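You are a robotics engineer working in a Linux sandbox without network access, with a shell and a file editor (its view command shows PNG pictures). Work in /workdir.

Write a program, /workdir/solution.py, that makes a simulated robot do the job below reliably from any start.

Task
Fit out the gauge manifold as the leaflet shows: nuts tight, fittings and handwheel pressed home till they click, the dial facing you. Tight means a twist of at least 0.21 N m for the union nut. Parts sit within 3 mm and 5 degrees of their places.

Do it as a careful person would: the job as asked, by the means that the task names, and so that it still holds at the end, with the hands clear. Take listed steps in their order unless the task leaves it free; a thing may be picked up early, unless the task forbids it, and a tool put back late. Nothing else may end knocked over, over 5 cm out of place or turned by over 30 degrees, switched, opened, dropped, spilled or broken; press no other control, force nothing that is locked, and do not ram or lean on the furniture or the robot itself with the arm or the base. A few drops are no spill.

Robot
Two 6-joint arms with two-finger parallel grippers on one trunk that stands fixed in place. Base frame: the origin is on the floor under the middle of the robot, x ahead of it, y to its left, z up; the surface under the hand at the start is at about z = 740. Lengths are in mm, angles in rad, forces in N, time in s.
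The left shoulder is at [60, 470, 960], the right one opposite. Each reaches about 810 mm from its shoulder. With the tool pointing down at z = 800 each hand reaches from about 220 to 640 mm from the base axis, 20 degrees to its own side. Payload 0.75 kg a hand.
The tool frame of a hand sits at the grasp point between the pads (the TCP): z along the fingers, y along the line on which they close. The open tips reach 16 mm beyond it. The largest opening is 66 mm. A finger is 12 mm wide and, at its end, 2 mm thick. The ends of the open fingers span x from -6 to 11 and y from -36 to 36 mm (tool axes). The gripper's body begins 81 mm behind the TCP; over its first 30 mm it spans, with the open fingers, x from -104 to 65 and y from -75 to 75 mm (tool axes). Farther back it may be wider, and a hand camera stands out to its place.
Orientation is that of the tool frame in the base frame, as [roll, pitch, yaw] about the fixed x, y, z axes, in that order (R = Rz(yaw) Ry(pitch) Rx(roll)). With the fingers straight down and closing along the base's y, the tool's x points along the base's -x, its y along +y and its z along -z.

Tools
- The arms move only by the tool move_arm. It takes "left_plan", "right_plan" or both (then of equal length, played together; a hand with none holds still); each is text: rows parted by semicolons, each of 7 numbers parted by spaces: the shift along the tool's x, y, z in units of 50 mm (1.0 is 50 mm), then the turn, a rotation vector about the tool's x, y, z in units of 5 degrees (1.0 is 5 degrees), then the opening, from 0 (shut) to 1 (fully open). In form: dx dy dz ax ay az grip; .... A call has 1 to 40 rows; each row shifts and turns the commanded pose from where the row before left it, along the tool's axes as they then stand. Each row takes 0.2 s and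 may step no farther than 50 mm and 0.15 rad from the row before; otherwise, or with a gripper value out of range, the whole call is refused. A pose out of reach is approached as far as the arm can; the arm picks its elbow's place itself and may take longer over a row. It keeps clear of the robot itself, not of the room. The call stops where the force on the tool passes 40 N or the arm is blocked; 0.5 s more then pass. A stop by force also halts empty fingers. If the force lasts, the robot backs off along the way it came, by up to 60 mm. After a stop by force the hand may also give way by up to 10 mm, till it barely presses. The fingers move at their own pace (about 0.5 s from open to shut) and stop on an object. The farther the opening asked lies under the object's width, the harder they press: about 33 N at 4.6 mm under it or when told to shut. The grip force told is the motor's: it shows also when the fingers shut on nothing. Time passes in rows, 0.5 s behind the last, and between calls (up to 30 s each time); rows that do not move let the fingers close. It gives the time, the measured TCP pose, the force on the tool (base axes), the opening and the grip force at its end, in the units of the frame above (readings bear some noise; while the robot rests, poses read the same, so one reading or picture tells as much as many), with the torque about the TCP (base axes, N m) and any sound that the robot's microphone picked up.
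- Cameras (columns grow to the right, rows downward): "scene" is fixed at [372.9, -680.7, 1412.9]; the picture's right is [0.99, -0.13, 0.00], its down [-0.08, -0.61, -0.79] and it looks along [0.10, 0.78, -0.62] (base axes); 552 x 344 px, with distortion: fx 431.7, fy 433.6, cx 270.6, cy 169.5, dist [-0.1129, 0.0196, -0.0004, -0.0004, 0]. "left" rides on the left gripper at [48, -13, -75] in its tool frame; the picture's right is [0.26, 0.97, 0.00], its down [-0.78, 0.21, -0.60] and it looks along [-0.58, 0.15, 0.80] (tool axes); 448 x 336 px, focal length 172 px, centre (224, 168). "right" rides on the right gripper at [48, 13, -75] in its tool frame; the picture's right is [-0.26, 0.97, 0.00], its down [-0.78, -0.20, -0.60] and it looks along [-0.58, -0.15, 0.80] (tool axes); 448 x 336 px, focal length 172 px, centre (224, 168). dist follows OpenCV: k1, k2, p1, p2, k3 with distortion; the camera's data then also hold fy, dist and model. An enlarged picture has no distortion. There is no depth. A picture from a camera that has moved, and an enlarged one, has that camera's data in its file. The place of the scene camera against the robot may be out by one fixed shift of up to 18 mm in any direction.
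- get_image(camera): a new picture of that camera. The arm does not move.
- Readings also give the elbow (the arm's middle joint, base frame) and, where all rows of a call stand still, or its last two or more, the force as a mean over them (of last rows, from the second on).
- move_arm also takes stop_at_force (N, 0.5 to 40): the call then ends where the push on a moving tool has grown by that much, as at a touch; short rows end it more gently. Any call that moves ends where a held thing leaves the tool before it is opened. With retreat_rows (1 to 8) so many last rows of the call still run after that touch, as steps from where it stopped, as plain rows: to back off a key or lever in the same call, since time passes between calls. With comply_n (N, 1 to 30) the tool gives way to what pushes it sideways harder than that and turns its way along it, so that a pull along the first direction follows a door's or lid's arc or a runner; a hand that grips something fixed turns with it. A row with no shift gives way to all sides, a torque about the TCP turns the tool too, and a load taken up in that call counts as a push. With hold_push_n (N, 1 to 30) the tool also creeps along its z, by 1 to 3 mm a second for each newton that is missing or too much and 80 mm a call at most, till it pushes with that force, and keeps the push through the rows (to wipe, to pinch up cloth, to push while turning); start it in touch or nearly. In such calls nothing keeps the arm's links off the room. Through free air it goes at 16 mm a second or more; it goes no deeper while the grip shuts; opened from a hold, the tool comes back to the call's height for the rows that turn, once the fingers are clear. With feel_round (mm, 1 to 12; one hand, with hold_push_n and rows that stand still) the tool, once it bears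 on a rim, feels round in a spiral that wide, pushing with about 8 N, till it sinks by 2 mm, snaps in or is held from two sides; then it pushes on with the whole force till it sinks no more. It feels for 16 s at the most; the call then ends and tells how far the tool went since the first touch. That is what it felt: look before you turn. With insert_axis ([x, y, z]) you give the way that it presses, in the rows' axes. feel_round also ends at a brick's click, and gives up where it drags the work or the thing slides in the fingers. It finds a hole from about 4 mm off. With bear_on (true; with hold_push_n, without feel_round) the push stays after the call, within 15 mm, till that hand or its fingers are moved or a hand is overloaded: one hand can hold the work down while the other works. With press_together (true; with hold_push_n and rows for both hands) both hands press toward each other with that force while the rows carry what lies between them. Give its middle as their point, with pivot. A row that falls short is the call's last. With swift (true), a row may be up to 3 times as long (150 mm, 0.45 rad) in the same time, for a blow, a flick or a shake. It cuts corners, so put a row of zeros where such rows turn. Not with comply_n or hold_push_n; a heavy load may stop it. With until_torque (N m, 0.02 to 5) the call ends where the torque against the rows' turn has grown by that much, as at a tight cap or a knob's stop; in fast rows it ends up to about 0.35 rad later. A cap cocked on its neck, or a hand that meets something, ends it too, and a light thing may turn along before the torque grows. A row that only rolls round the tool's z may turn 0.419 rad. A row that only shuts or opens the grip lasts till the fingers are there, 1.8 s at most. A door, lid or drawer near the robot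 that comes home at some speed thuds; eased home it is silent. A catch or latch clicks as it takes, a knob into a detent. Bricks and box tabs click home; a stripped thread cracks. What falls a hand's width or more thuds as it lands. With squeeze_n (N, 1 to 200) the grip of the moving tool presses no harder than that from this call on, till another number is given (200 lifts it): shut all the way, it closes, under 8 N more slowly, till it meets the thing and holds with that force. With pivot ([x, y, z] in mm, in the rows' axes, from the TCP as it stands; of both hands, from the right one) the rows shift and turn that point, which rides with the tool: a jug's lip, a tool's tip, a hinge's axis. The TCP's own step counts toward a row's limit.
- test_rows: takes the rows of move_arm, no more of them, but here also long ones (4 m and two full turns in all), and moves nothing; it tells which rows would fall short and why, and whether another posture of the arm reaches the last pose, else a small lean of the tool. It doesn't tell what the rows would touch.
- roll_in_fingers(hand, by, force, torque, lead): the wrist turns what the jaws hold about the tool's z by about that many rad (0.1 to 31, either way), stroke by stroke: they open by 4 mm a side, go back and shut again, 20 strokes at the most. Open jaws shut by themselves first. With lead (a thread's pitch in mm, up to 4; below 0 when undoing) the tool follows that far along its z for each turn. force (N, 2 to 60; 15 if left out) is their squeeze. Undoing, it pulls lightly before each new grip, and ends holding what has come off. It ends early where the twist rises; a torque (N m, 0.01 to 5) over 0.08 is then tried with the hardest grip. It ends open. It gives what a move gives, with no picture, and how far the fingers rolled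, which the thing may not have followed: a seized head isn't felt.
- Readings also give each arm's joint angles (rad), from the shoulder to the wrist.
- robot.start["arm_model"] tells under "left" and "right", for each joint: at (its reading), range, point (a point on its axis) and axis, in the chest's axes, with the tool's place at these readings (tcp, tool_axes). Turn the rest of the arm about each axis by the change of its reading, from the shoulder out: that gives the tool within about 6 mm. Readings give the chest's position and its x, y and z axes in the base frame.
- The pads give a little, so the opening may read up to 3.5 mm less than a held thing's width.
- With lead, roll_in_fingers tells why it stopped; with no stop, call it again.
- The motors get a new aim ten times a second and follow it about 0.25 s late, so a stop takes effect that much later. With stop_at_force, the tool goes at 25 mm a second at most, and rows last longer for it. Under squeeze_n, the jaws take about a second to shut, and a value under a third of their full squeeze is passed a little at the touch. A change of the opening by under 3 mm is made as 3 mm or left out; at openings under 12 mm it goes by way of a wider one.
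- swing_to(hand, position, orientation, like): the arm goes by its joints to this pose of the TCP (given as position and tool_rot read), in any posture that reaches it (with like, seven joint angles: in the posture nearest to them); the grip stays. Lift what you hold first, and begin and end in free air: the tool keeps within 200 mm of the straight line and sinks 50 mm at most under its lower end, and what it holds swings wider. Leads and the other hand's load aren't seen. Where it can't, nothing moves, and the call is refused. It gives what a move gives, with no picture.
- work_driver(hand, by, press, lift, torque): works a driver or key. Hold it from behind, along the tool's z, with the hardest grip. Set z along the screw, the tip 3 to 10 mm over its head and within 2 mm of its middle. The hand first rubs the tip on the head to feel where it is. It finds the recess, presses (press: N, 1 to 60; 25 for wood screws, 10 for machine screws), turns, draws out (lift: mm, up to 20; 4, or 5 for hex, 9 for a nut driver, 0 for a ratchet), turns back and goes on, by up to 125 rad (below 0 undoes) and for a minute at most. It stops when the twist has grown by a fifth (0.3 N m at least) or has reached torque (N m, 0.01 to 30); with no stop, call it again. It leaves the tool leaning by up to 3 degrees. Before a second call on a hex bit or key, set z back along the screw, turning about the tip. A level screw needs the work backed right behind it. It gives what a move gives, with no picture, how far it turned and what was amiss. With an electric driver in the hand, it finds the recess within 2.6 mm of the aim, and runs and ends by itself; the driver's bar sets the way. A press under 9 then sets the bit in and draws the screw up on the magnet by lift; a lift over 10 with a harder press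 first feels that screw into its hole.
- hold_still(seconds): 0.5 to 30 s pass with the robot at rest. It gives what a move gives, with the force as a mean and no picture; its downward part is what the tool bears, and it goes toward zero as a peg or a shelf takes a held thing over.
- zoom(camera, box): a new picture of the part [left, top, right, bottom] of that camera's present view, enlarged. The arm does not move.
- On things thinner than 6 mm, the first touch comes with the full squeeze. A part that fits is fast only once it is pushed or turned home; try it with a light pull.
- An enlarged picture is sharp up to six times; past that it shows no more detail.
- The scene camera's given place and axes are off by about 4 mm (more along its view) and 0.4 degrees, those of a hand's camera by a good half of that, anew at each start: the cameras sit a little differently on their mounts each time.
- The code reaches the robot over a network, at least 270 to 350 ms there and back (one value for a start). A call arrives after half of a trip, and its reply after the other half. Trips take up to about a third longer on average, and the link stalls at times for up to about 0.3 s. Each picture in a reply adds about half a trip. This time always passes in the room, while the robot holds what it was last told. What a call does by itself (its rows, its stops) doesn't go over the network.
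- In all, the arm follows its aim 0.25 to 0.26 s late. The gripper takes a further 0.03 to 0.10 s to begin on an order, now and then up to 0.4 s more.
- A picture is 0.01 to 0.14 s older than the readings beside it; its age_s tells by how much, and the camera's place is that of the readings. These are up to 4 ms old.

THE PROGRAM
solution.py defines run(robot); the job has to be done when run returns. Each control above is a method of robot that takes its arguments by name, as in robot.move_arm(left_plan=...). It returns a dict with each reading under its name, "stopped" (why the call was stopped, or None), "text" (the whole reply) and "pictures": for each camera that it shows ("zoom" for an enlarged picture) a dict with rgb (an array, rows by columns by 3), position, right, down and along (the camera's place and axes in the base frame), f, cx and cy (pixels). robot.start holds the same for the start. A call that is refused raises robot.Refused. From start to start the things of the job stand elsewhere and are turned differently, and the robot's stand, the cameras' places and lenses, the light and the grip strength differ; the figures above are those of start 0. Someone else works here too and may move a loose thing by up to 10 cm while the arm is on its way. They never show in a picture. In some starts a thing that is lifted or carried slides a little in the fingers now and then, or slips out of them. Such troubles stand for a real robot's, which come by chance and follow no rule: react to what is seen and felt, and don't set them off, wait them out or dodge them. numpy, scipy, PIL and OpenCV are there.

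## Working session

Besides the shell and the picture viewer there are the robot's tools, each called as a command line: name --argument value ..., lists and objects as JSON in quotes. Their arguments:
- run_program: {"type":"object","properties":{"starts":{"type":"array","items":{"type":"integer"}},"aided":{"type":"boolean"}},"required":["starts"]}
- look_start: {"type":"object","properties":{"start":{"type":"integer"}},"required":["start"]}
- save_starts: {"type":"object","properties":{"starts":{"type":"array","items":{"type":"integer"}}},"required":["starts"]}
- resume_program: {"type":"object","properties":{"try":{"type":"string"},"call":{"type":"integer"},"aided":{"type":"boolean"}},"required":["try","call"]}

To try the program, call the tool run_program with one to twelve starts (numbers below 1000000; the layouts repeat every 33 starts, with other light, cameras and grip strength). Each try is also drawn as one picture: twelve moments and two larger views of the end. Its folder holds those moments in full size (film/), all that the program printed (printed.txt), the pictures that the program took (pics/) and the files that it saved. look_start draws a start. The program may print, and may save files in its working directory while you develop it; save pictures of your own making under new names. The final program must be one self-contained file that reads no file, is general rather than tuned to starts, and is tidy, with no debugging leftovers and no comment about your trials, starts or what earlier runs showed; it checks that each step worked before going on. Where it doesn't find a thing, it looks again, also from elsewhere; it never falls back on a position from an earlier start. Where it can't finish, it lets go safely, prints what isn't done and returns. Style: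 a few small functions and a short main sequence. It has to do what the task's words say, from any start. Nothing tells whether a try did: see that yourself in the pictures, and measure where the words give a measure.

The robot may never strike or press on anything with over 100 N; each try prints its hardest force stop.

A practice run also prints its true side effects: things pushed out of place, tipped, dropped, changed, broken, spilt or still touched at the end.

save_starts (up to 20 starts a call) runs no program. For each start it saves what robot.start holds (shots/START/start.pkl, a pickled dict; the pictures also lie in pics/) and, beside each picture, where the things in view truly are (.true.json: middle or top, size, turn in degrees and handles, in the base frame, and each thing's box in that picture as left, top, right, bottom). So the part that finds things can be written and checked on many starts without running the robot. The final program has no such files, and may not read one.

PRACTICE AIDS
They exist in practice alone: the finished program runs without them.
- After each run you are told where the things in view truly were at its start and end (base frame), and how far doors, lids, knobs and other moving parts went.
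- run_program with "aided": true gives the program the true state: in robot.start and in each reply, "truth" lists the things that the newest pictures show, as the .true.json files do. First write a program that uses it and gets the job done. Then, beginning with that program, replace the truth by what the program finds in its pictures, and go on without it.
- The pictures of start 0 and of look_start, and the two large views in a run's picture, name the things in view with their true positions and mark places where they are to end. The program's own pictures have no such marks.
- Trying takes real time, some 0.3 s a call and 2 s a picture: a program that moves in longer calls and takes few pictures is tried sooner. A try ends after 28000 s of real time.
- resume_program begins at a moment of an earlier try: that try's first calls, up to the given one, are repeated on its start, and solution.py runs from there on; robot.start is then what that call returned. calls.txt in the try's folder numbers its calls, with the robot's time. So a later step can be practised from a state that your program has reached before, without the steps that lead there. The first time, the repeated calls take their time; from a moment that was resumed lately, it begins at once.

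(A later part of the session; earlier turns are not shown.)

run_program --starts '[32,1015,992,1021,995,998,1002,1006,1009,1013,1016,1017]'

```text
start 32: the program ran to its end; ended at 1775 s after 1023 calls; force stops 0; side effects: none; picture: runs/043_start32/film.png
truly, at the start (base frame, mm): sealing ferrule middle [456.0, 52.0, 746.0], turned -15.0 degrees; sealing ferrule middle [555.0, 22.0, 746.0], turned 127.0 degrees; sealing ferrule middle [376.0, 157.0, 746.0], turned 167.0 degrees; sealing ferrule middle [337.0, 79.0, 746.0], turned -32.0 degrees; union nut middle [416.0, 209.0, 749.0], turned -60.0 degrees; dial gauge middle [620.0, -40.0, 792.0], turned -90.0 degrees; union nut middle [402.0, 28.0, 749.0], turned -109.0 degrees; vacuum sensor middle [620.0, 100.0, 792.0], turned -90.0 degrees; union nut middle [445.0, -56.0, 749.0], turned -3.0 degrees; vent fitting middle [620.0, -110.0, 779.0], turned -90.0 degrees; union nut middle [477.0, -229.0, 749.0], turned -94.0 degrees; hose nozzle middle [620.0, 30.0, 783.0], turned -90.0 degrees; valve handwheel middle [378.0, -107.0, 752.0], turned -37.0 degrees
truly, at the end (base frame, mm): union nut middle [510.0, 54.0, 797.0], turned 81.0 degrees; dial gauge middle [510.0, 120.0, 826.0], turned -90.0 degrees; union nut middle [510.0, 120.0, 797.0], turned 64.0 degrees; vacuum sensor middle [510.0, 54.0, 826.0], turned -49.0 degrees; union nut middle [510.0, -12.0, 797.0], turned 133.0 degrees; vent fitting middle [510.0, -12.0, 813.0], turned -88.0 degrees; union nut middle [510.0, -78.0, 797.0], turned 61.0 degrees; hose nozzle middle [510.0, -78.0, 817.0], turned -106.0 degrees; valve handwheel middle [510.0, -140.0, 802.0], turned -50.0 degrees

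start 1015: the program ran to its end; ended at 1775 s after 1045 calls; force stops 0; side effects: none; picture: runs/043_start1015/film.png
truly, at the start (base frame, mm): sealing ferrule middle [483.0, 218.0, 746.0], turned 56.0 degrees; sealing ferrule middle [509.0, -24.0, 746.0], turned 172.0 degrees; sealing ferrule middle [533.0, 218.0, 746.0], turned 120.0 degrees; sealing ferrule middle [314.0, -132.0, 746.0], turned 21.0 degrees; union nut middle [366.0, 129.0, 749.0], turned 6.0 degrees; dial gauge middle [570.0, -40.0, 792.0], turned -90.0 degrees; union nut middle [506.0, 169.0, 749.0], turned 115.0 degrees; vacuum sensor middle [570.0, 100.0, 792.0], turned -90.0 degrees; union nut middle [641.0, -41.0, 749.0], turned -3.0 degrees; vent fitting middle [570.0, -110.0, 779.0], turned -90.0 degrees; union nut middle [282.0, -74.0, 749.0], turned 136.0 degrees; hose nozzle middle [570.0, 30.0, 783.0], turned -90.0 degrees; valve handwheel middle [561.0, -218.0, 752.0], turned 127.0 degrees
truly, at the end (base frame, mm): union nut middle [460.0, 120.0, 797.0], turned 155.0 degrees; dial gauge middle [460.0, 120.0, 826.0], turned -90.0 degrees; union nut middle [460.0, 54.0, 797.0], turned -102.0 degrees; vacuum sensor middle [460.0, 54.0, 826.0], turned -126.0 degrees; union nut middle [460.0, -78.0, 797.0], turned 132.0 degrees; vent fitting middle [460.0, -12.0, 813.0], turned -81.0 degrees; union nut middle [460.0, -12.0, 797.0], turned -80.0 degrees; hose nozzle middle [460.0, -78.0, 817.0], turned -117.0 degrees; valve handwheel middle [460.0, -140.0, 802.0], turned 141.0 degrees; wear plate middle [560.0, -635.0, 752.0], turned -90.0 degrees

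start 992: the program ran to its end; ended at 1709 s after 1005 calls; force stops 0; side effects: none; picture: runs/043_start992/film.png
truly, at the start (base frame, mm): sealing ferrule middle [522.0, -7.0, 746.0], turned 60.0 degrees; sealing ferrule middle [418.0, -63.0, 746.0], turned 12.0 degrees; sealing ferrule middle [326.0, -61.0, 746.0], turned -153.0 degrees; sealing ferrule middle [383.0, 173.0, 746.0], turned 97.0 degrees; union nut middle [498.0, -99.0, 749.0], turned 80.0 degrees; dial gauge middle [570.0, -90.0, 792.0], turned -90.0 degrees; union nut middle [484.0, 143.0, 749.0], turned -64.0 degrees; vacuum sensor middle [570.0, 50.0, 792.0], turned -90.0 degrees; union nut middle [402.0, 111.0, 749.0], turned 21.0 degrees; vent fitting middle [570.0, -160.0, 779.0], turned -90.0 degrees; union nut middle [668.0, -100.0, 749.0], turned 25.0 degrees; hose nozzle middle [570.0, -20.0, 783.0], turned -90.0 degrees; valve handwheel middle [316.0, 70.0, 752.0], turned -136.0 degrees; wear plate middle [560.0, -685.0, 752.0], turned -90.0 degrees; gear case middle [650.0, -685.0, 757.0], turned -90.0 degrees; long drive gear middle [550.0, -1051.0, 778.0], turned -90.0 degrees
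truly, at the end (base frame, mm): union nut middle [460.0, -62.0, 797.0], turned -28.0 degrees; dial gauge middle [460.0, 70.0, 826.0], turned -90.0 degrees; union nut middle [460.0, 4.0, 797.0], turned 133.0 degrees; vacuum sensor middle [460.0, 4.0, 826.0], turned -126.0 degrees; union nut middle [460.0, 70.0, 797.0], turned -127.0 degrees; vent fitting middle [460.0, -62.0, 813.0], turned -81.0 degrees; union nut middle [460.0, -128.0, 797.0], turned -73.0 degrees; hose nozzle middle [460.0, -128.0, 817.0], turned -90.0 degrees; valve handwheel middle [460.0, -190.0, 802.0], turned -165.0 degrees

start 1021: the program ran to its end; ended at 1820 s after 1094 calls; force stops 0; side effects: none; picture: runs/043_start1021/film.png
truly, at the start (base frame, mm): sealing ferrule middle [297.0, -29.0, 746.0], turned 8.0 degrees; sealing ferrule middle [423.0, 76.0, 746.0], turned 138.0 degrees; sealing ferrule middle [362.0, -155.0, 746.0], turned 116.0 degrees; sealing ferrule middle [496.0, -114.0, 746.0], turned -34.0 degrees; union nut middle [280.0, -216.0, 749.0], turned -87.0 degrees; dial gauge middle [570.0, -140.0, 792.0], turned -90.0 degrees; union nut middle [389.0, -57.0, 749.0], turned -136.0 degrees; vacuum sensor middle [570.0, 0.0, 792.0], turned -90.0 degrees; union nut middle [273.0, 22.0, 749.0], turned 5.0 degrees; vent fitting middle [570.0, -210.0, 779.0], turned -90.0 degrees; union nut middle [621.0, -87.0, 749.0], turned 133.0 degrees; hose nozzle middle [570.0, -70.0, 783.0], turned -90.0 degrees; valve handwheel middle [339.0, 18.0, 752.0], turned 155.0 degrees
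truly, at the end (base frame, mm): union nut middle [460.0, -112.0, 797.0], turned 23.0 degrees; union nut middle [460.0, -46.0, 797.0], turned 50.0 degrees; vent fitting middle [460.0, -112.0, 813.0], turned -67.0 degrees; union nut middle [460.0, -178.0, 797.0], turned -84.0 degrees; hose nozzle middle [460.0, -178.0, 817.0], turned -99.0 degrees; valve handwheel middle [460.0, -240.0, 802.0], turned 50.0 degrees

start 995: the program ran to its end; ended at 1807 s after 1079 calls; force stops 0; side effects: none; picture: runs/043_start995/film.png
truly, at the start (base frame, mm): sealing ferrule middle [380.0, 16.0, 746.0], turned 67.0 degrees; sealing ferrule middle [526.0, 28.0, 746.0], turned 166.0 degrees; sealing ferrule middle [489.0, 127.0, 746.0], turned 107.0 degrees; sealing ferrule middle [276.0, 120.0, 746.0], turned -121.0 degrees; union nut middle [275.0, -151.0, 749.0], turned 96.0 degrees; dial gauge middle [570.0, -40.0, 792.0], turned -90.0 degrees; union nut middle [359.0, -276.0, 749.0], turned -39.0 degrees; vacuum sensor middle [570.0, 100.0, 792.0], turned -90.0 degrees; union nut middle [450.0, -264.0, 749.0], turned -32.0 degrees; vent fitting middle [570.0, -110.0, 779.0], turned -90.0 degrees; union nut middle [318.0, -4.0, 749.0], turned -147.0 degrees; hose nozzle middle [570.0, 30.0, 783.0], turned -90.0 degrees; valve handwheel middle [423.0, 212.0, 752.0], turned 163.0 degrees
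truly, at the end (base frame, mm): union nut middle [460.0, 54.0, 797.0], turned -95.0 degrees; dial gauge middle [460.0, 120.0, 826.0], turned -91.0 degrees; union nut middle [460.0, -78.0, 797.0], turned 129.0 degrees; vacuum sensor middle [460.0, 54.0, 826.0], turned -127.0 degrees; union nut middle [460.0, -12.0, 797.0], turned 144.0 degrees; vent fitting middle [460.0, -12.0, 813.0], turned -82.0 degrees; hose nozzle middle [460.0, -78.0, 817.0], turned -114.0 degrees; valve handwheel middle [460.0, -140.0, 802.0], turned 5.0 degrees; wear plate middle [560.0, -635.0, 752.0], turned -90.0 degrees

start 998: the program ran to its end; ended at 1833 s after 1134 calls; force stops 6, the hardest at 40 N; side effects: none; picture: runs/043_start998/film.png
truly, at the start (base frame, mm): sealing ferrule middle [407.0, 254.0, 746.0], turned -54.0 degrees; sealing ferrule middle [477.0, -2.0, 746.0], turned -81.0 degrees; sealing ferrule middle [416.0, 48.0, 746.0], turned 5.0 degrees; sealing ferrule middle [324.0, 113.0, 746.0], turned -161.0 degrees; union nut middle [547.0, -112.0, 749.0], turned 153.0 degrees; dial gauge middle [620.0, 10.0, 792.0], turned -90.0 degrees; union nut middle [310.0, 258.0, 749.0], turned -10.0 degrees; vacuum sensor middle [620.0, 150.0, 792.0], turned -90.0 degrees; union nut middle [357.0, -207.0, 749.0], turned -119.0 degrees; vent fitting middle [620.0, -60.0, 779.0], turned -90.0 degrees; union nut middle [422.0, -32.0, 749.0], turned 7.0 degrees; hose nozzle middle [620.0, 80.0, 783.0], turned -90.0 degrees; valve handwheel middle [402.0, 198.0, 752.0], turned 155.0 degrees
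truly, at the end (base frame, mm): union nut middle [510.0, -28.0, 797.0], turned 5.0 degrees; dial gauge middle [510.0, 170.0, 826.0], turned -90.0 degrees; union nut middle [510.0, 170.0, 797.0], turned -167.0 degrees; vacuum sensor middle [510.0, 104.0, 826.0], turned -58.0 degrees; union nut middle [510.0, 38.0, 797.0], turned -95.0 degrees; vent fitting middle [510.0, 38.0, 813.0], turned -83.0 degrees; union nut middle [510.0, 104.0, 797.0], turned 179.0 degrees; hose nozzle middle [510.0, -28.0, 817.0], turned -106.0 degrees; valve handwheel middle [510.0, -90.0, 802.0], turned 120.0 degrees

start 1002: the program ran to its end; ended at 1893 s after 1110 calls; force stops 1, the hardest at 40 N; side effects: none; picture: runs/043_start1002/film.png
truly, at the start (base frame, mm): sealing ferrule middle [408.0, 221.0, 746.0], turned 165.0 degrees; sealing ferrule middle [408.0, 159.0, 746.0], turned -69.0 degrees; sealing ferrule middle [552.0, 155.0, 746.0], turned 48.0 degrees; sealing ferrule middle [538.0, 214.0, 746.0], turned -167.0 degrees; union nut middle [418.0, -179.0, 749.0], turned 113.0 degrees; dial gauge middle [620.0, -40.0, 792.0], turned -90.0 degrees; union nut middle [324.0, -101.0, 749.0], turned 4.0 degrees; vacuum sensor middle [620.0, 100.0, 792.0], turned -90.0 degrees; union nut middle [437.0, 3.0, 749.0], turned -167.0 degrees; vent fitting middle [620.0, -110.0, 779.0], turned -90.0 degrees; union nut middle [387.0, 87.0, 749.0], turned 19.0 degrees; hose nozzle middle [620.0, 30.0, 783.0], turned -90.0 degrees; valve handwheel middle [640.0, 185.0, 752.0], turned 135.0 degrees
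truly, at the end (base frame, mm): union nut middle [510.0, -12.0, 797.0], turned -42.0 degrees; dial gauge middle [510.0, 120.0, 826.0], turned -92.0 degrees; union nut middle [510.0, -78.0, 797.0], turned -163.0 degrees; vacuum sensor middle [510.0, 54.0, 826.0], turned -49.0 degrees; union nut middle [510.0, 54.0, 797.0], turned -8.0 degrees; vent fitting middle [510.0, -12.0, 813.0], turned -74.0 degrees; union nut middle [510.0, 120.0, 797.0], turned -163.0 degrees; hose nozzle middle [510.0, -78.0, 817.0], turned -109.0 degrees; valve handwheel middle [510.0, -140.0, 802.0], turned 55.0 degrees

start 1006: the program ran to its end; ended at 1816 s after 1015 calls; force stops 0; side effects: none; picture: runs/043_start1006/film.png
truly, at the start (base frame, mm): sealing ferrule middle [292.0, 177.0, 746.0], turned -129.0 degrees; sealing ferrule middle [400.0, 297.0, 746.0], turned -114.0 degrees; sealing ferrule middle [505.0, 26.0, 746.0], turned -3.0 degrees; sealing ferrule middle [548.0, 304.0, 746.0], turned -162.0 degrees; union nut middle [367.0, -23.0, 749.0], turned -179.0 degrees; dial gauge middle [570.0, 60.0, 792.0], turned -90.0 degrees; union nut middle [639.0, 142.0, 749.0], turned -136.0 degrees; vacuum sensor middle [570.0, 200.0, 792.0], turned -90.0 degrees; union nut middle [414.0, -166.0, 749.0], turned -14.0 degrees; vent fitting middle [570.0, -10.0, 779.0], turned -90.0 degrees; union nut middle [361.0, 160.0, 749.0], turned -24.0 degrees; hose nozzle middle [570.0, 130.0, 783.0], turned -90.0 degrees; valve handwheel middle [316.0, -80.0, 752.0], turned 62.0 degrees
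truly, at the end (base frame, mm): union nut middle [460.0, 154.0, 797.0], turned 50.0 degrees; dial gauge middle [460.0, 220.0, 826.0], turned -90.0 degrees; union nut middle [460.0, 22.0, 797.0], turned 75.0 degrees; vacuum sensor middle [460.0, 154.0, 826.0], turned 46.0 degrees; union nut middle [460.0, 88.0, 797.0], turned -132.0 degrees; vent fitting middle [460.0, 88.0, 813.0], turned -80.0 degrees; union nut middle [460.0, 220.0, 797.0], turned 142.0 degrees; hose nozzle middle [460.0, 22.0, 817.0], turned -100.0 degrees; valve handwheel middle [460.0, -40.0, 802.0], turned 55.0 degrees; wear plate middle [560.0, -535.0, 752.0], turned -90.0 degrees

start 1009: the program ran to its end; ended at 1911 s after 1082 calls; force stops 0; side effects: none; picture: runs/043_start1009/film.png
truly, at the start (base frame, mm): sealing ferrule middle [225.0, 202.0, 746.0], turned -8.0 degrees; sealing ferrule middle [439.0, -61.0, 746.0], turned 153.0 degrees; sealing ferrule middle [577.0, 292.0, 746.0], turned -39.0 degrees; sealing ferrule middle [251.0, 75.0, 746.0], turned 143.0 degrees; union nut middle [580.0, 20.0, 749.0], turned 16.0 degrees; dial gauge middle [520.0, 60.0, 792.0], turned -90.0 degrees; union nut middle [289.0, 27.0, 749.0], turned -75.0 degrees; vacuum sensor middle [520.0, 200.0, 792.0], turned -90.0 degrees; union nut middle [389.0, -116.0, 749.0], turned -30.0 degrees; vent fitting middle [520.0, -10.0, 779.0], turned -90.0 degrees; union nut middle [281.0, -92.0, 749.0], turned 6.0 degrees; hose nozzle middle [520.0, 130.0, 783.0], turned -90.0 degrees; valve handwheel middle [459.0, 217.0, 752.0], turned -73.0 degrees; leaflet middle [722.0, 80.0, 873.0], turned -89.0 degrees
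truly, at the end (base frame, mm): union nut middle [410.0, 22.0, 797.0], turned 116.0 degrees; dial gauge middle [410.0, 220.0, 826.0], turned -90.0 degrees; hose nozzle middle [410.0, 22.0, 817.0], turned -104.0 degrees; valve handwheel middle [410.0, -40.0, 802.0], turned 10.0 degrees; wear plate middle [510.0, -535.0, 752.0], turned -90.0 degrees; gear case middle [600.0, -535.0, 757.0], turned -90.0 degrees

start 1013: the program ran to its end; ended at 1700 s after 1019 calls; force stops 0; side effects: none; picture: runs/043_start1013/film.png
truly, at the start (base frame, mm): sealing ferrule middle [488.0, 214.0, 746.0], turned -111.0 degrees; sealing ferrule middle [513.0, 27.0, 746.0], turned 179.0 degrees; sealing ferrule middle [388.0, 178.0, 746.0], turned 12.0 degrees; union nut middle [406.0, -220.0, 749.0], turned -123.0 degrees; dial gauge middle [570.0, -40.0, 792.0], turned -90.0 degrees; union nut middle [370.0, 28.0, 749.0], turned 60.0 degrees; vacuum sensor middle [570.0, 100.0, 792.0], turned -90.0 degrees; union nut middle [314.0, -79.0, 749.0], turned 160.0 degrees; vent fitting middle [570.0, -110.0, 779.0], turned -90.0 degrees; union nut middle [297.0, 111.0, 749.0], turned 99.0 degrees; hose nozzle middle [570.0, 30.0, 783.0], turned -90.0 degrees; valve handwheel middle [308.0, -197.0, 752.0], turned 81.0 degrees
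truly, at the end (base frame, mm): union nut middle [460.0, -12.0, 797.0], turned 82.0 degrees; dial gauge middle [460.0, 120.0, 826.0], turned -90.0 degrees; union nut middle [460.0, 54.0, 797.0], turned -137.0 degrees; vacuum sensor middle [460.0, 54.0, 826.0], turned -127.0 degrees; union nut middle [460.0, -78.0, 797.0], turned -60.0 degrees; vent fitting middle [460.0, -12.0, 813.0], turned -86.0 degrees; union nut middle [460.0, 120.0, 797.0], turned -53.0 degrees; hose nozzle middle [460.0, -78.0, 817.0], turned -116.0 degrees; valve handwheel middle [460.0, -140.0, 802.0], turned 75.0 degrees; wear plate middle [560.0, -635.0, 752.0], turned -90.0 degrees

start 1016: the program ran to its end; ended at 1605 s after 976 calls; force stops 0; side effects: none; picture: runs/043_start1016/film.png
truly, at the start (base frame, mm): sealing ferrule middle [394.0, 123.0, 746.0], turned -28.0 degrees; sealing ferrule middle [376.0, -9.0, 746.0], turned 54.0 degrees; sealing ferrule middle [321.0, -65.0, 746.0], turned 139.0 degrees; sealing ferrule middle [500.0, -150.0, 746.0], turned -149.0 degrees; union nut middle [634.0, -163.0, 749.0], turned 144.0 degrees; dial gauge middle [570.0, -140.0, 792.0], turned -90.0 degrees; union nut middle [647.0, -278.0, 749.0], turned -14.0 degrees; vacuum sensor middle [570.0, 0.0, 792.0], turned -90.0 degrees; union nut middle [310.0, 22.0, 749.0], turned 64.0 degrees; vent fitting middle [570.0, -210.0, 779.0], turned -90.0 degrees; union nut middle [370.0, -249.0, 749.0], turned -112.0 degrees; hose nozzle middle [570.0, -70.0, 783.0], turned -90.0 degrees; valve handwheel middle [336.0, -316.0, 752.0], turned 131.0 degrees
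truly, at the end (base frame, mm): sealing ferrule middle [460.0, -46.0, 797.0], turned 41.0 degrees; union nut middle [460.0, -178.0, 797.0], turned -144.0 degrees; dial gauge middle [460.0, 20.0, 826.0], turned -90.0 degrees; union nut middle [460.0, -112.0, 797.0], turned -34.0 degrees; vacuum sensor middle [460.0, -46.0, 826.0], turned -101.0 degrees; union nut middle [460.0, 20.0, 797.0], turned -70.0 degrees; vent fitting middle [460.0, -112.0, 813.0], turned -71.0 degrees; union nut middle [460.0, -46.0, 797.0], turned 105.0 degrees; hose nozzle middle [460.0, -178.0, 817.0], turned -72.0 degrees; valve handwheel middle [460.0, -240.0, 802.0], turned 125.0 degrees

start 1017: the program ran to its end; ended at 1735 s after 1009 calls; force stops 0; side effects: none; picture: runs/043_start1017/film.png
truly, at the start (base frame, mm): sealing ferrule middle [358.0, 274.0, 746.0], turned -8.0 degrees; sealing ferrule middle [362.0, 161.0, 746.0], turned -103.0 degrees; sealing ferrule middle [348.0, 90.0, 746.0], turned -40.0 degrees; sealing ferrule middle [624.0, 224.0, 746.0], turned 20.0 degrees; union nut middle [342.0, -42.0, 749.0], turned 132.0 degrees; dial gauge middle [570.0, 60.0, 792.0], turned -90.0 degrees; union nut middle [419.0, 260.0, 749.0], turned -148.0 degrees; vacuum sensor middle [570.0, 200.0, 792.0], turned -90.0 degrees; union nut middle [565.0, -114.0, 749.0], turned -146.0 degrees; vent fitting middle [570.0, -10.0, 779.0], turned -90.0 degrees; union nut middle [636.0, 100.0, 749.0], turned 89.0 degrees; hose nozzle middle [570.0, 130.0, 783.0], turned -90.0 degrees; valve handwheel middle [345.0, -112.0, 752.0], turned 35.0 degrees
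truly, at the end (base frame, mm): union nut middle [460.0, 154.0, 797.0], turned -54.0 degrees; dial gauge middle [460.0, 220.0, 826.0], turned -89.0 degrees; union nut middle [460.0, 220.0, 797.0], turned 37.0 degrees; vacuum sensor middle [460.0, 154.0, 826.0], turned -110.0 degrees; union nut middle [460.0, 88.0, 797.0], turned 74.0 degrees; vent fitting middle [460.0, 88.0, 813.0], turned -79.0 degrees; union nut middle [460.0, 22.0, 797.0], turned -64.0 degrees; hose nozzle middle [460.0, 22.0, 817.0], turned -35.0 degrees; valve handwheel middle [460.0, -40.0, 802.0], turned 33.0 degrees; wear plate middle [560.0, -535.0, 752.0], turned -90.0 degrees
```

```bash
cd /workdir; md5sum solution.py; for d in runs/043_*; do echo "$d [$(cat $d/printed.txt)]"; done; python3 -c "
import cv2,numpy as np
ims=[]
for s in (1021,1009,995,998):
    im=cv2.imread(f'runs/043_start{s}/film.png')[600:,:640].copy(); cv2.putText(im,str(s),(5,390),0,1,(0,0,255),2); ims.append(im)
cv2.imwrite('/tmp/a.png',np.vstack([np.hstack(ims[:2]),np.hstack(ims[2:])]))
import glob,os
ims=[]
for s in (1021,1009,995):
    fs=sorted([f for f in glob.glob(f'runs/043_start{s}/pics/*.png') if 'zoom' not in f],key=lambda f:int(os.path.basename(f).split('_')[0]))
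    for f in [fs[i] for i in (-8,-5,-4,-1)]:
        im=cv2.rotate(cv2.imread(f),cv2.ROTATE_180); cv2.putText(im,f'{s} '+os.path.basename(f),(5,20),0,.7,(0,0,255),2); ims.append(im)
cv2.imwrite('/tmp/b.png',np.vstack([np.hstack(ims[i:i+4]) for i in (0,4,8)]))"
```

```text
0b8e956e5442980ab6833ac1f1158e26  solution.py
runs/043_start1002 []
runs/043_start1006 []
runs/043_start1009 []
runs/043_start1013 []
runs/043_start1015 []
runs/043_start1016 []
runs/043_start1017 []
runs/043_start1021 []
runs/043_start32 []
runs/043_start992 []
runs/043_start995 []
runs/043_start998 []
```

View /tmp/a.png

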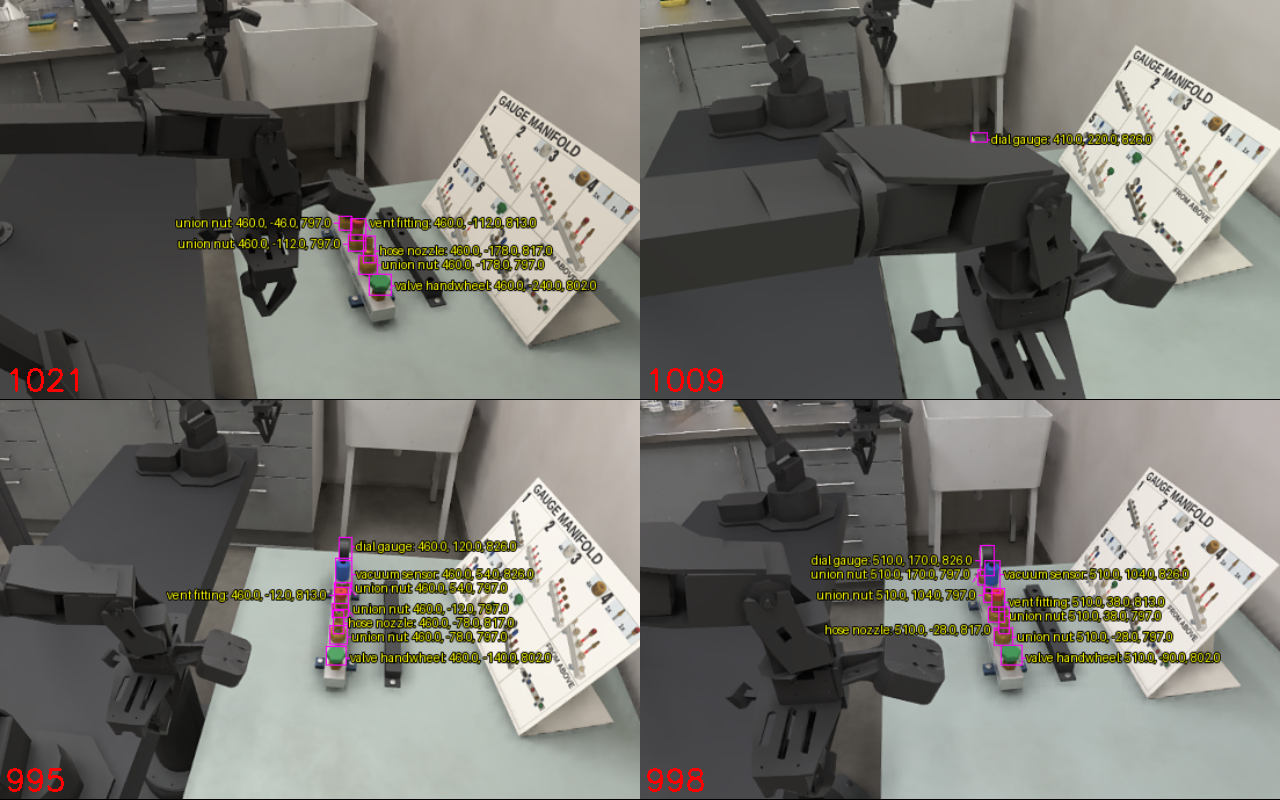

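View /tmp/b.png

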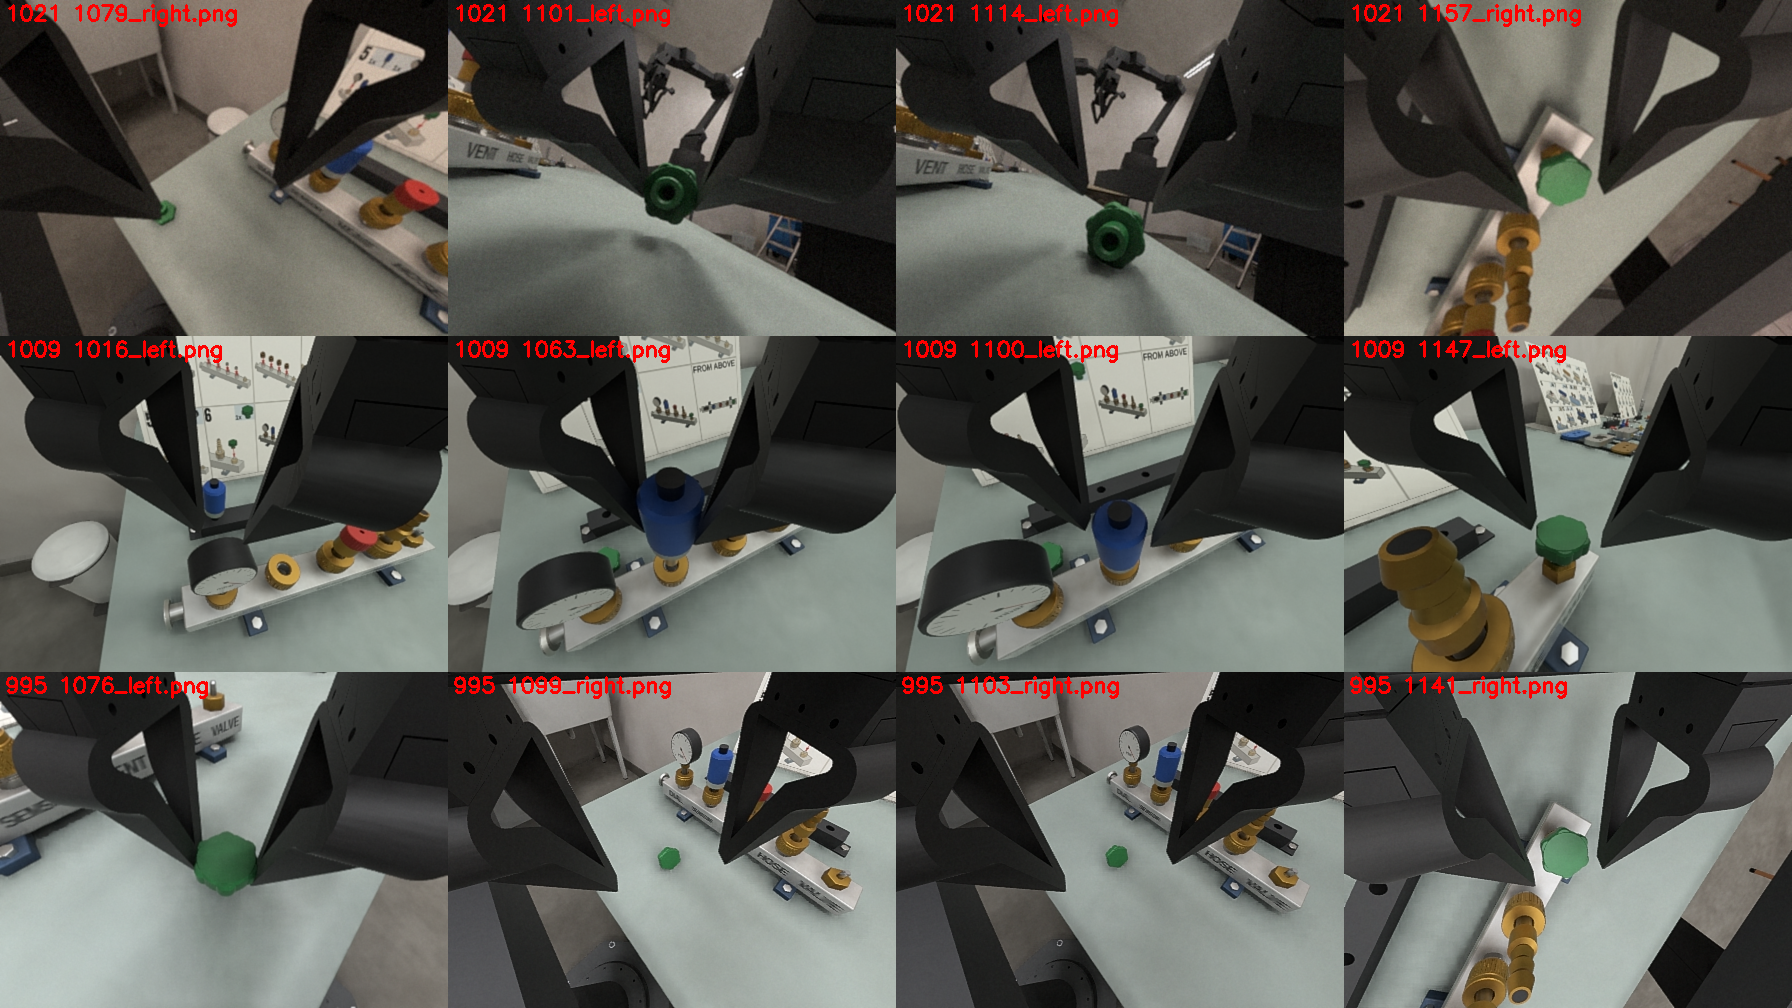

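```bash
cd /workdir; cat > dev/pp.py <<'E'
"""pp.py run cols n,n-m ... : contact sheet of a clean run's pictures by picture number"""
import sys,glob,os,cv2,numpy as np
cols=int(sys.argv[1]); ims=[]
for a in sys.argv[2:]:
    run,spec=a.split(':'); wide=spec.endswith('w'); spec=spec.rstrip('w')
    fs=sorted(glob.glob(f'/workdir/runs/{run}/pics/*.png'),key=lambda f:int(os.path.basename(f).split('_')[0]))
    for r in spec.split(','):
        lo,hi=(list(map(int,r.split('-')))*2)[:2]
        for f in fs:
            if lo<=int(os.path.basename(f).split('_')[0])<=hi and not(wide and 'zoom' in f):
                im=cv2.resize(cv2.rotate(cv2.imread(f),cv2.ROTATE_180),(360,270)); cv2.putText(im,run.split('start')[1]+' '+os.path.basename(f)[:-4],(4,16),0,.55,(0,0,255),2); ims.append(im)
while len(ims)%cols: ims.append(0*ims[0])
cv2.imwrite('/tmp/a.png',np.vstack([np.hstack(ims[i:i+cols]) for i in range(0,len(ims),cols)])); print(len(ims))
E
for s in 998 1002 1021 995; do echo "$s swing_to: $(grep swing_to runs/043_start$s/calls.txt | awk '{printf "%s ",$1}')"; done; for s in 998 1021 995; do ls runs/043_start$s/pics/*.png | xargs -n1 basename | grep -v zoom | sort -n | sed 's/_left.png/l/;s/_right.png/r/' | tr '\n' ' '; echo; done; grep -v -E 'move_arm' runs/043_start998/calls.txt | awk '{printf "%s%s ",$1,substr($4,1,1)}'
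```

```text
998 swing_to: 5 18 477 912 
1002 swing_to: 5 18 881 1039 
1021 swing_to: 5 18 1023 
995 swing_to: 5 18 134 1042 
000l 000r 000_scene.png 009l 010l 012l 015l 017l 020l 026r 027r 029r 032r 034r 037r 038r 049r 060r 062r 072l 083l 122l 126l 136l 160l 163l 174l 199l 206r 220r 247r 254l 265l 291l 294l 361l 364l 377l 404l 407l 482l 489r 499r 525r 530l 612l 617r 622r 627r 634r 656r 659r 772r 778l 802l 831l 838r 863r 895r 901l 923l 928l 976l 994l 1026l 1031l 1057l 1062l 1088l 1126l 1131l 1142l 1153l 1159r 1172r 1197r 
000l 000r 000_scene.png 009l 010l 012l 015l 017l 020l 026r 027r 029r 032r 034r 037r 038r 057r 069l 079l 104l 111r 123r 150r 154r 165r 194r 199l 208l 221l 226r 241r 271r 277l 287l 310l 314l 400l 407r 416r 438r 441r 505r 508r 520r 542r 545r 606r 612r 635r 651r 656r 661r 671r 695r 698r 762r 767r 793r 841r 846r 870r 875r 894r 929r 934r 960r 965r 976r 1005r 1010r 1035r 1069r 1074r 1079r 1083r 1090l 1101l 1114l 1120r 1131r 1157r 
000l 000r 000_scene.png 009l 010l 012l 015l 018l 020l 026r 027r 029r 032r 035r 037r 038r 048r 055r 059r 068l 081l 103l 107l 119l 153l 157l 163l 179l 211l 218r 250r 255l 265l 277l 282r 292r 323r 330l 340l 362l 365l 428l 431l 443l 467l 470l 541l 548r 556r 573r 576r 644r 647r 657r 683r 686r 752r 759l 785l 821l 827r 843r 848r 864r 900r 905r 932r 960r 966l 989l 994l 1025l 1062l 1067l 1076l 1087l 1094r 1099r 1103r 1110r 1120r 1141r 
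1z 3z 5s 7g 8g 10g 12g 14g 16g 18s 20g 21g 23g 25g 27g 29g 30g 31z 32z 33z 34z 35z 36z 38g 39z 40z 41z 42z 43z 44z 46g 48g 49z 50z 55g 56z 62z 64g 65z 99g 100z 102g 103z 109z 111g 112z 133g 134z 136g 137z 144z 146g 147z 169g 170z 175g 176z 186z 188g 189z 213g 214z 219g 220z 227z 229g 230z 254g 255z 257g 319g 320z 322g 323z 332z 334g 335z 360g 361z 363g 434g 435z 440g 441z 448z 450g 451z 475g 476z 477s 480g 559g 560z 563g 564z 568g 569z 573g 578z 580g 581z 601g 602z 604g 714g 715z 720g 721z 741z 743g 744z 772g 773z 778g 779z 801z 803g 804z 834g 835z 840g 862g 863z 867g 868z 912s 914g 915z 930z 932g 933z 963g 964z 968g 994g 995z 999g 1000z 1022z 1024g 1025z 1062g 1063z 1067g 1068z 1075z 1077g 1078z 1088g 1089z 1094g 1095z 1105z 1107g 1108z 1132g 1133z 
```

```bash
cd /workdir/dev; python3 pp.py 5 043_start1021:1010-1014,1069-1160; cp /tmp/a.png /tmp/b.png; python3 pp.py 5 043_start995:1067-1112 043_start998:525-660w
```

```text
25
25
```

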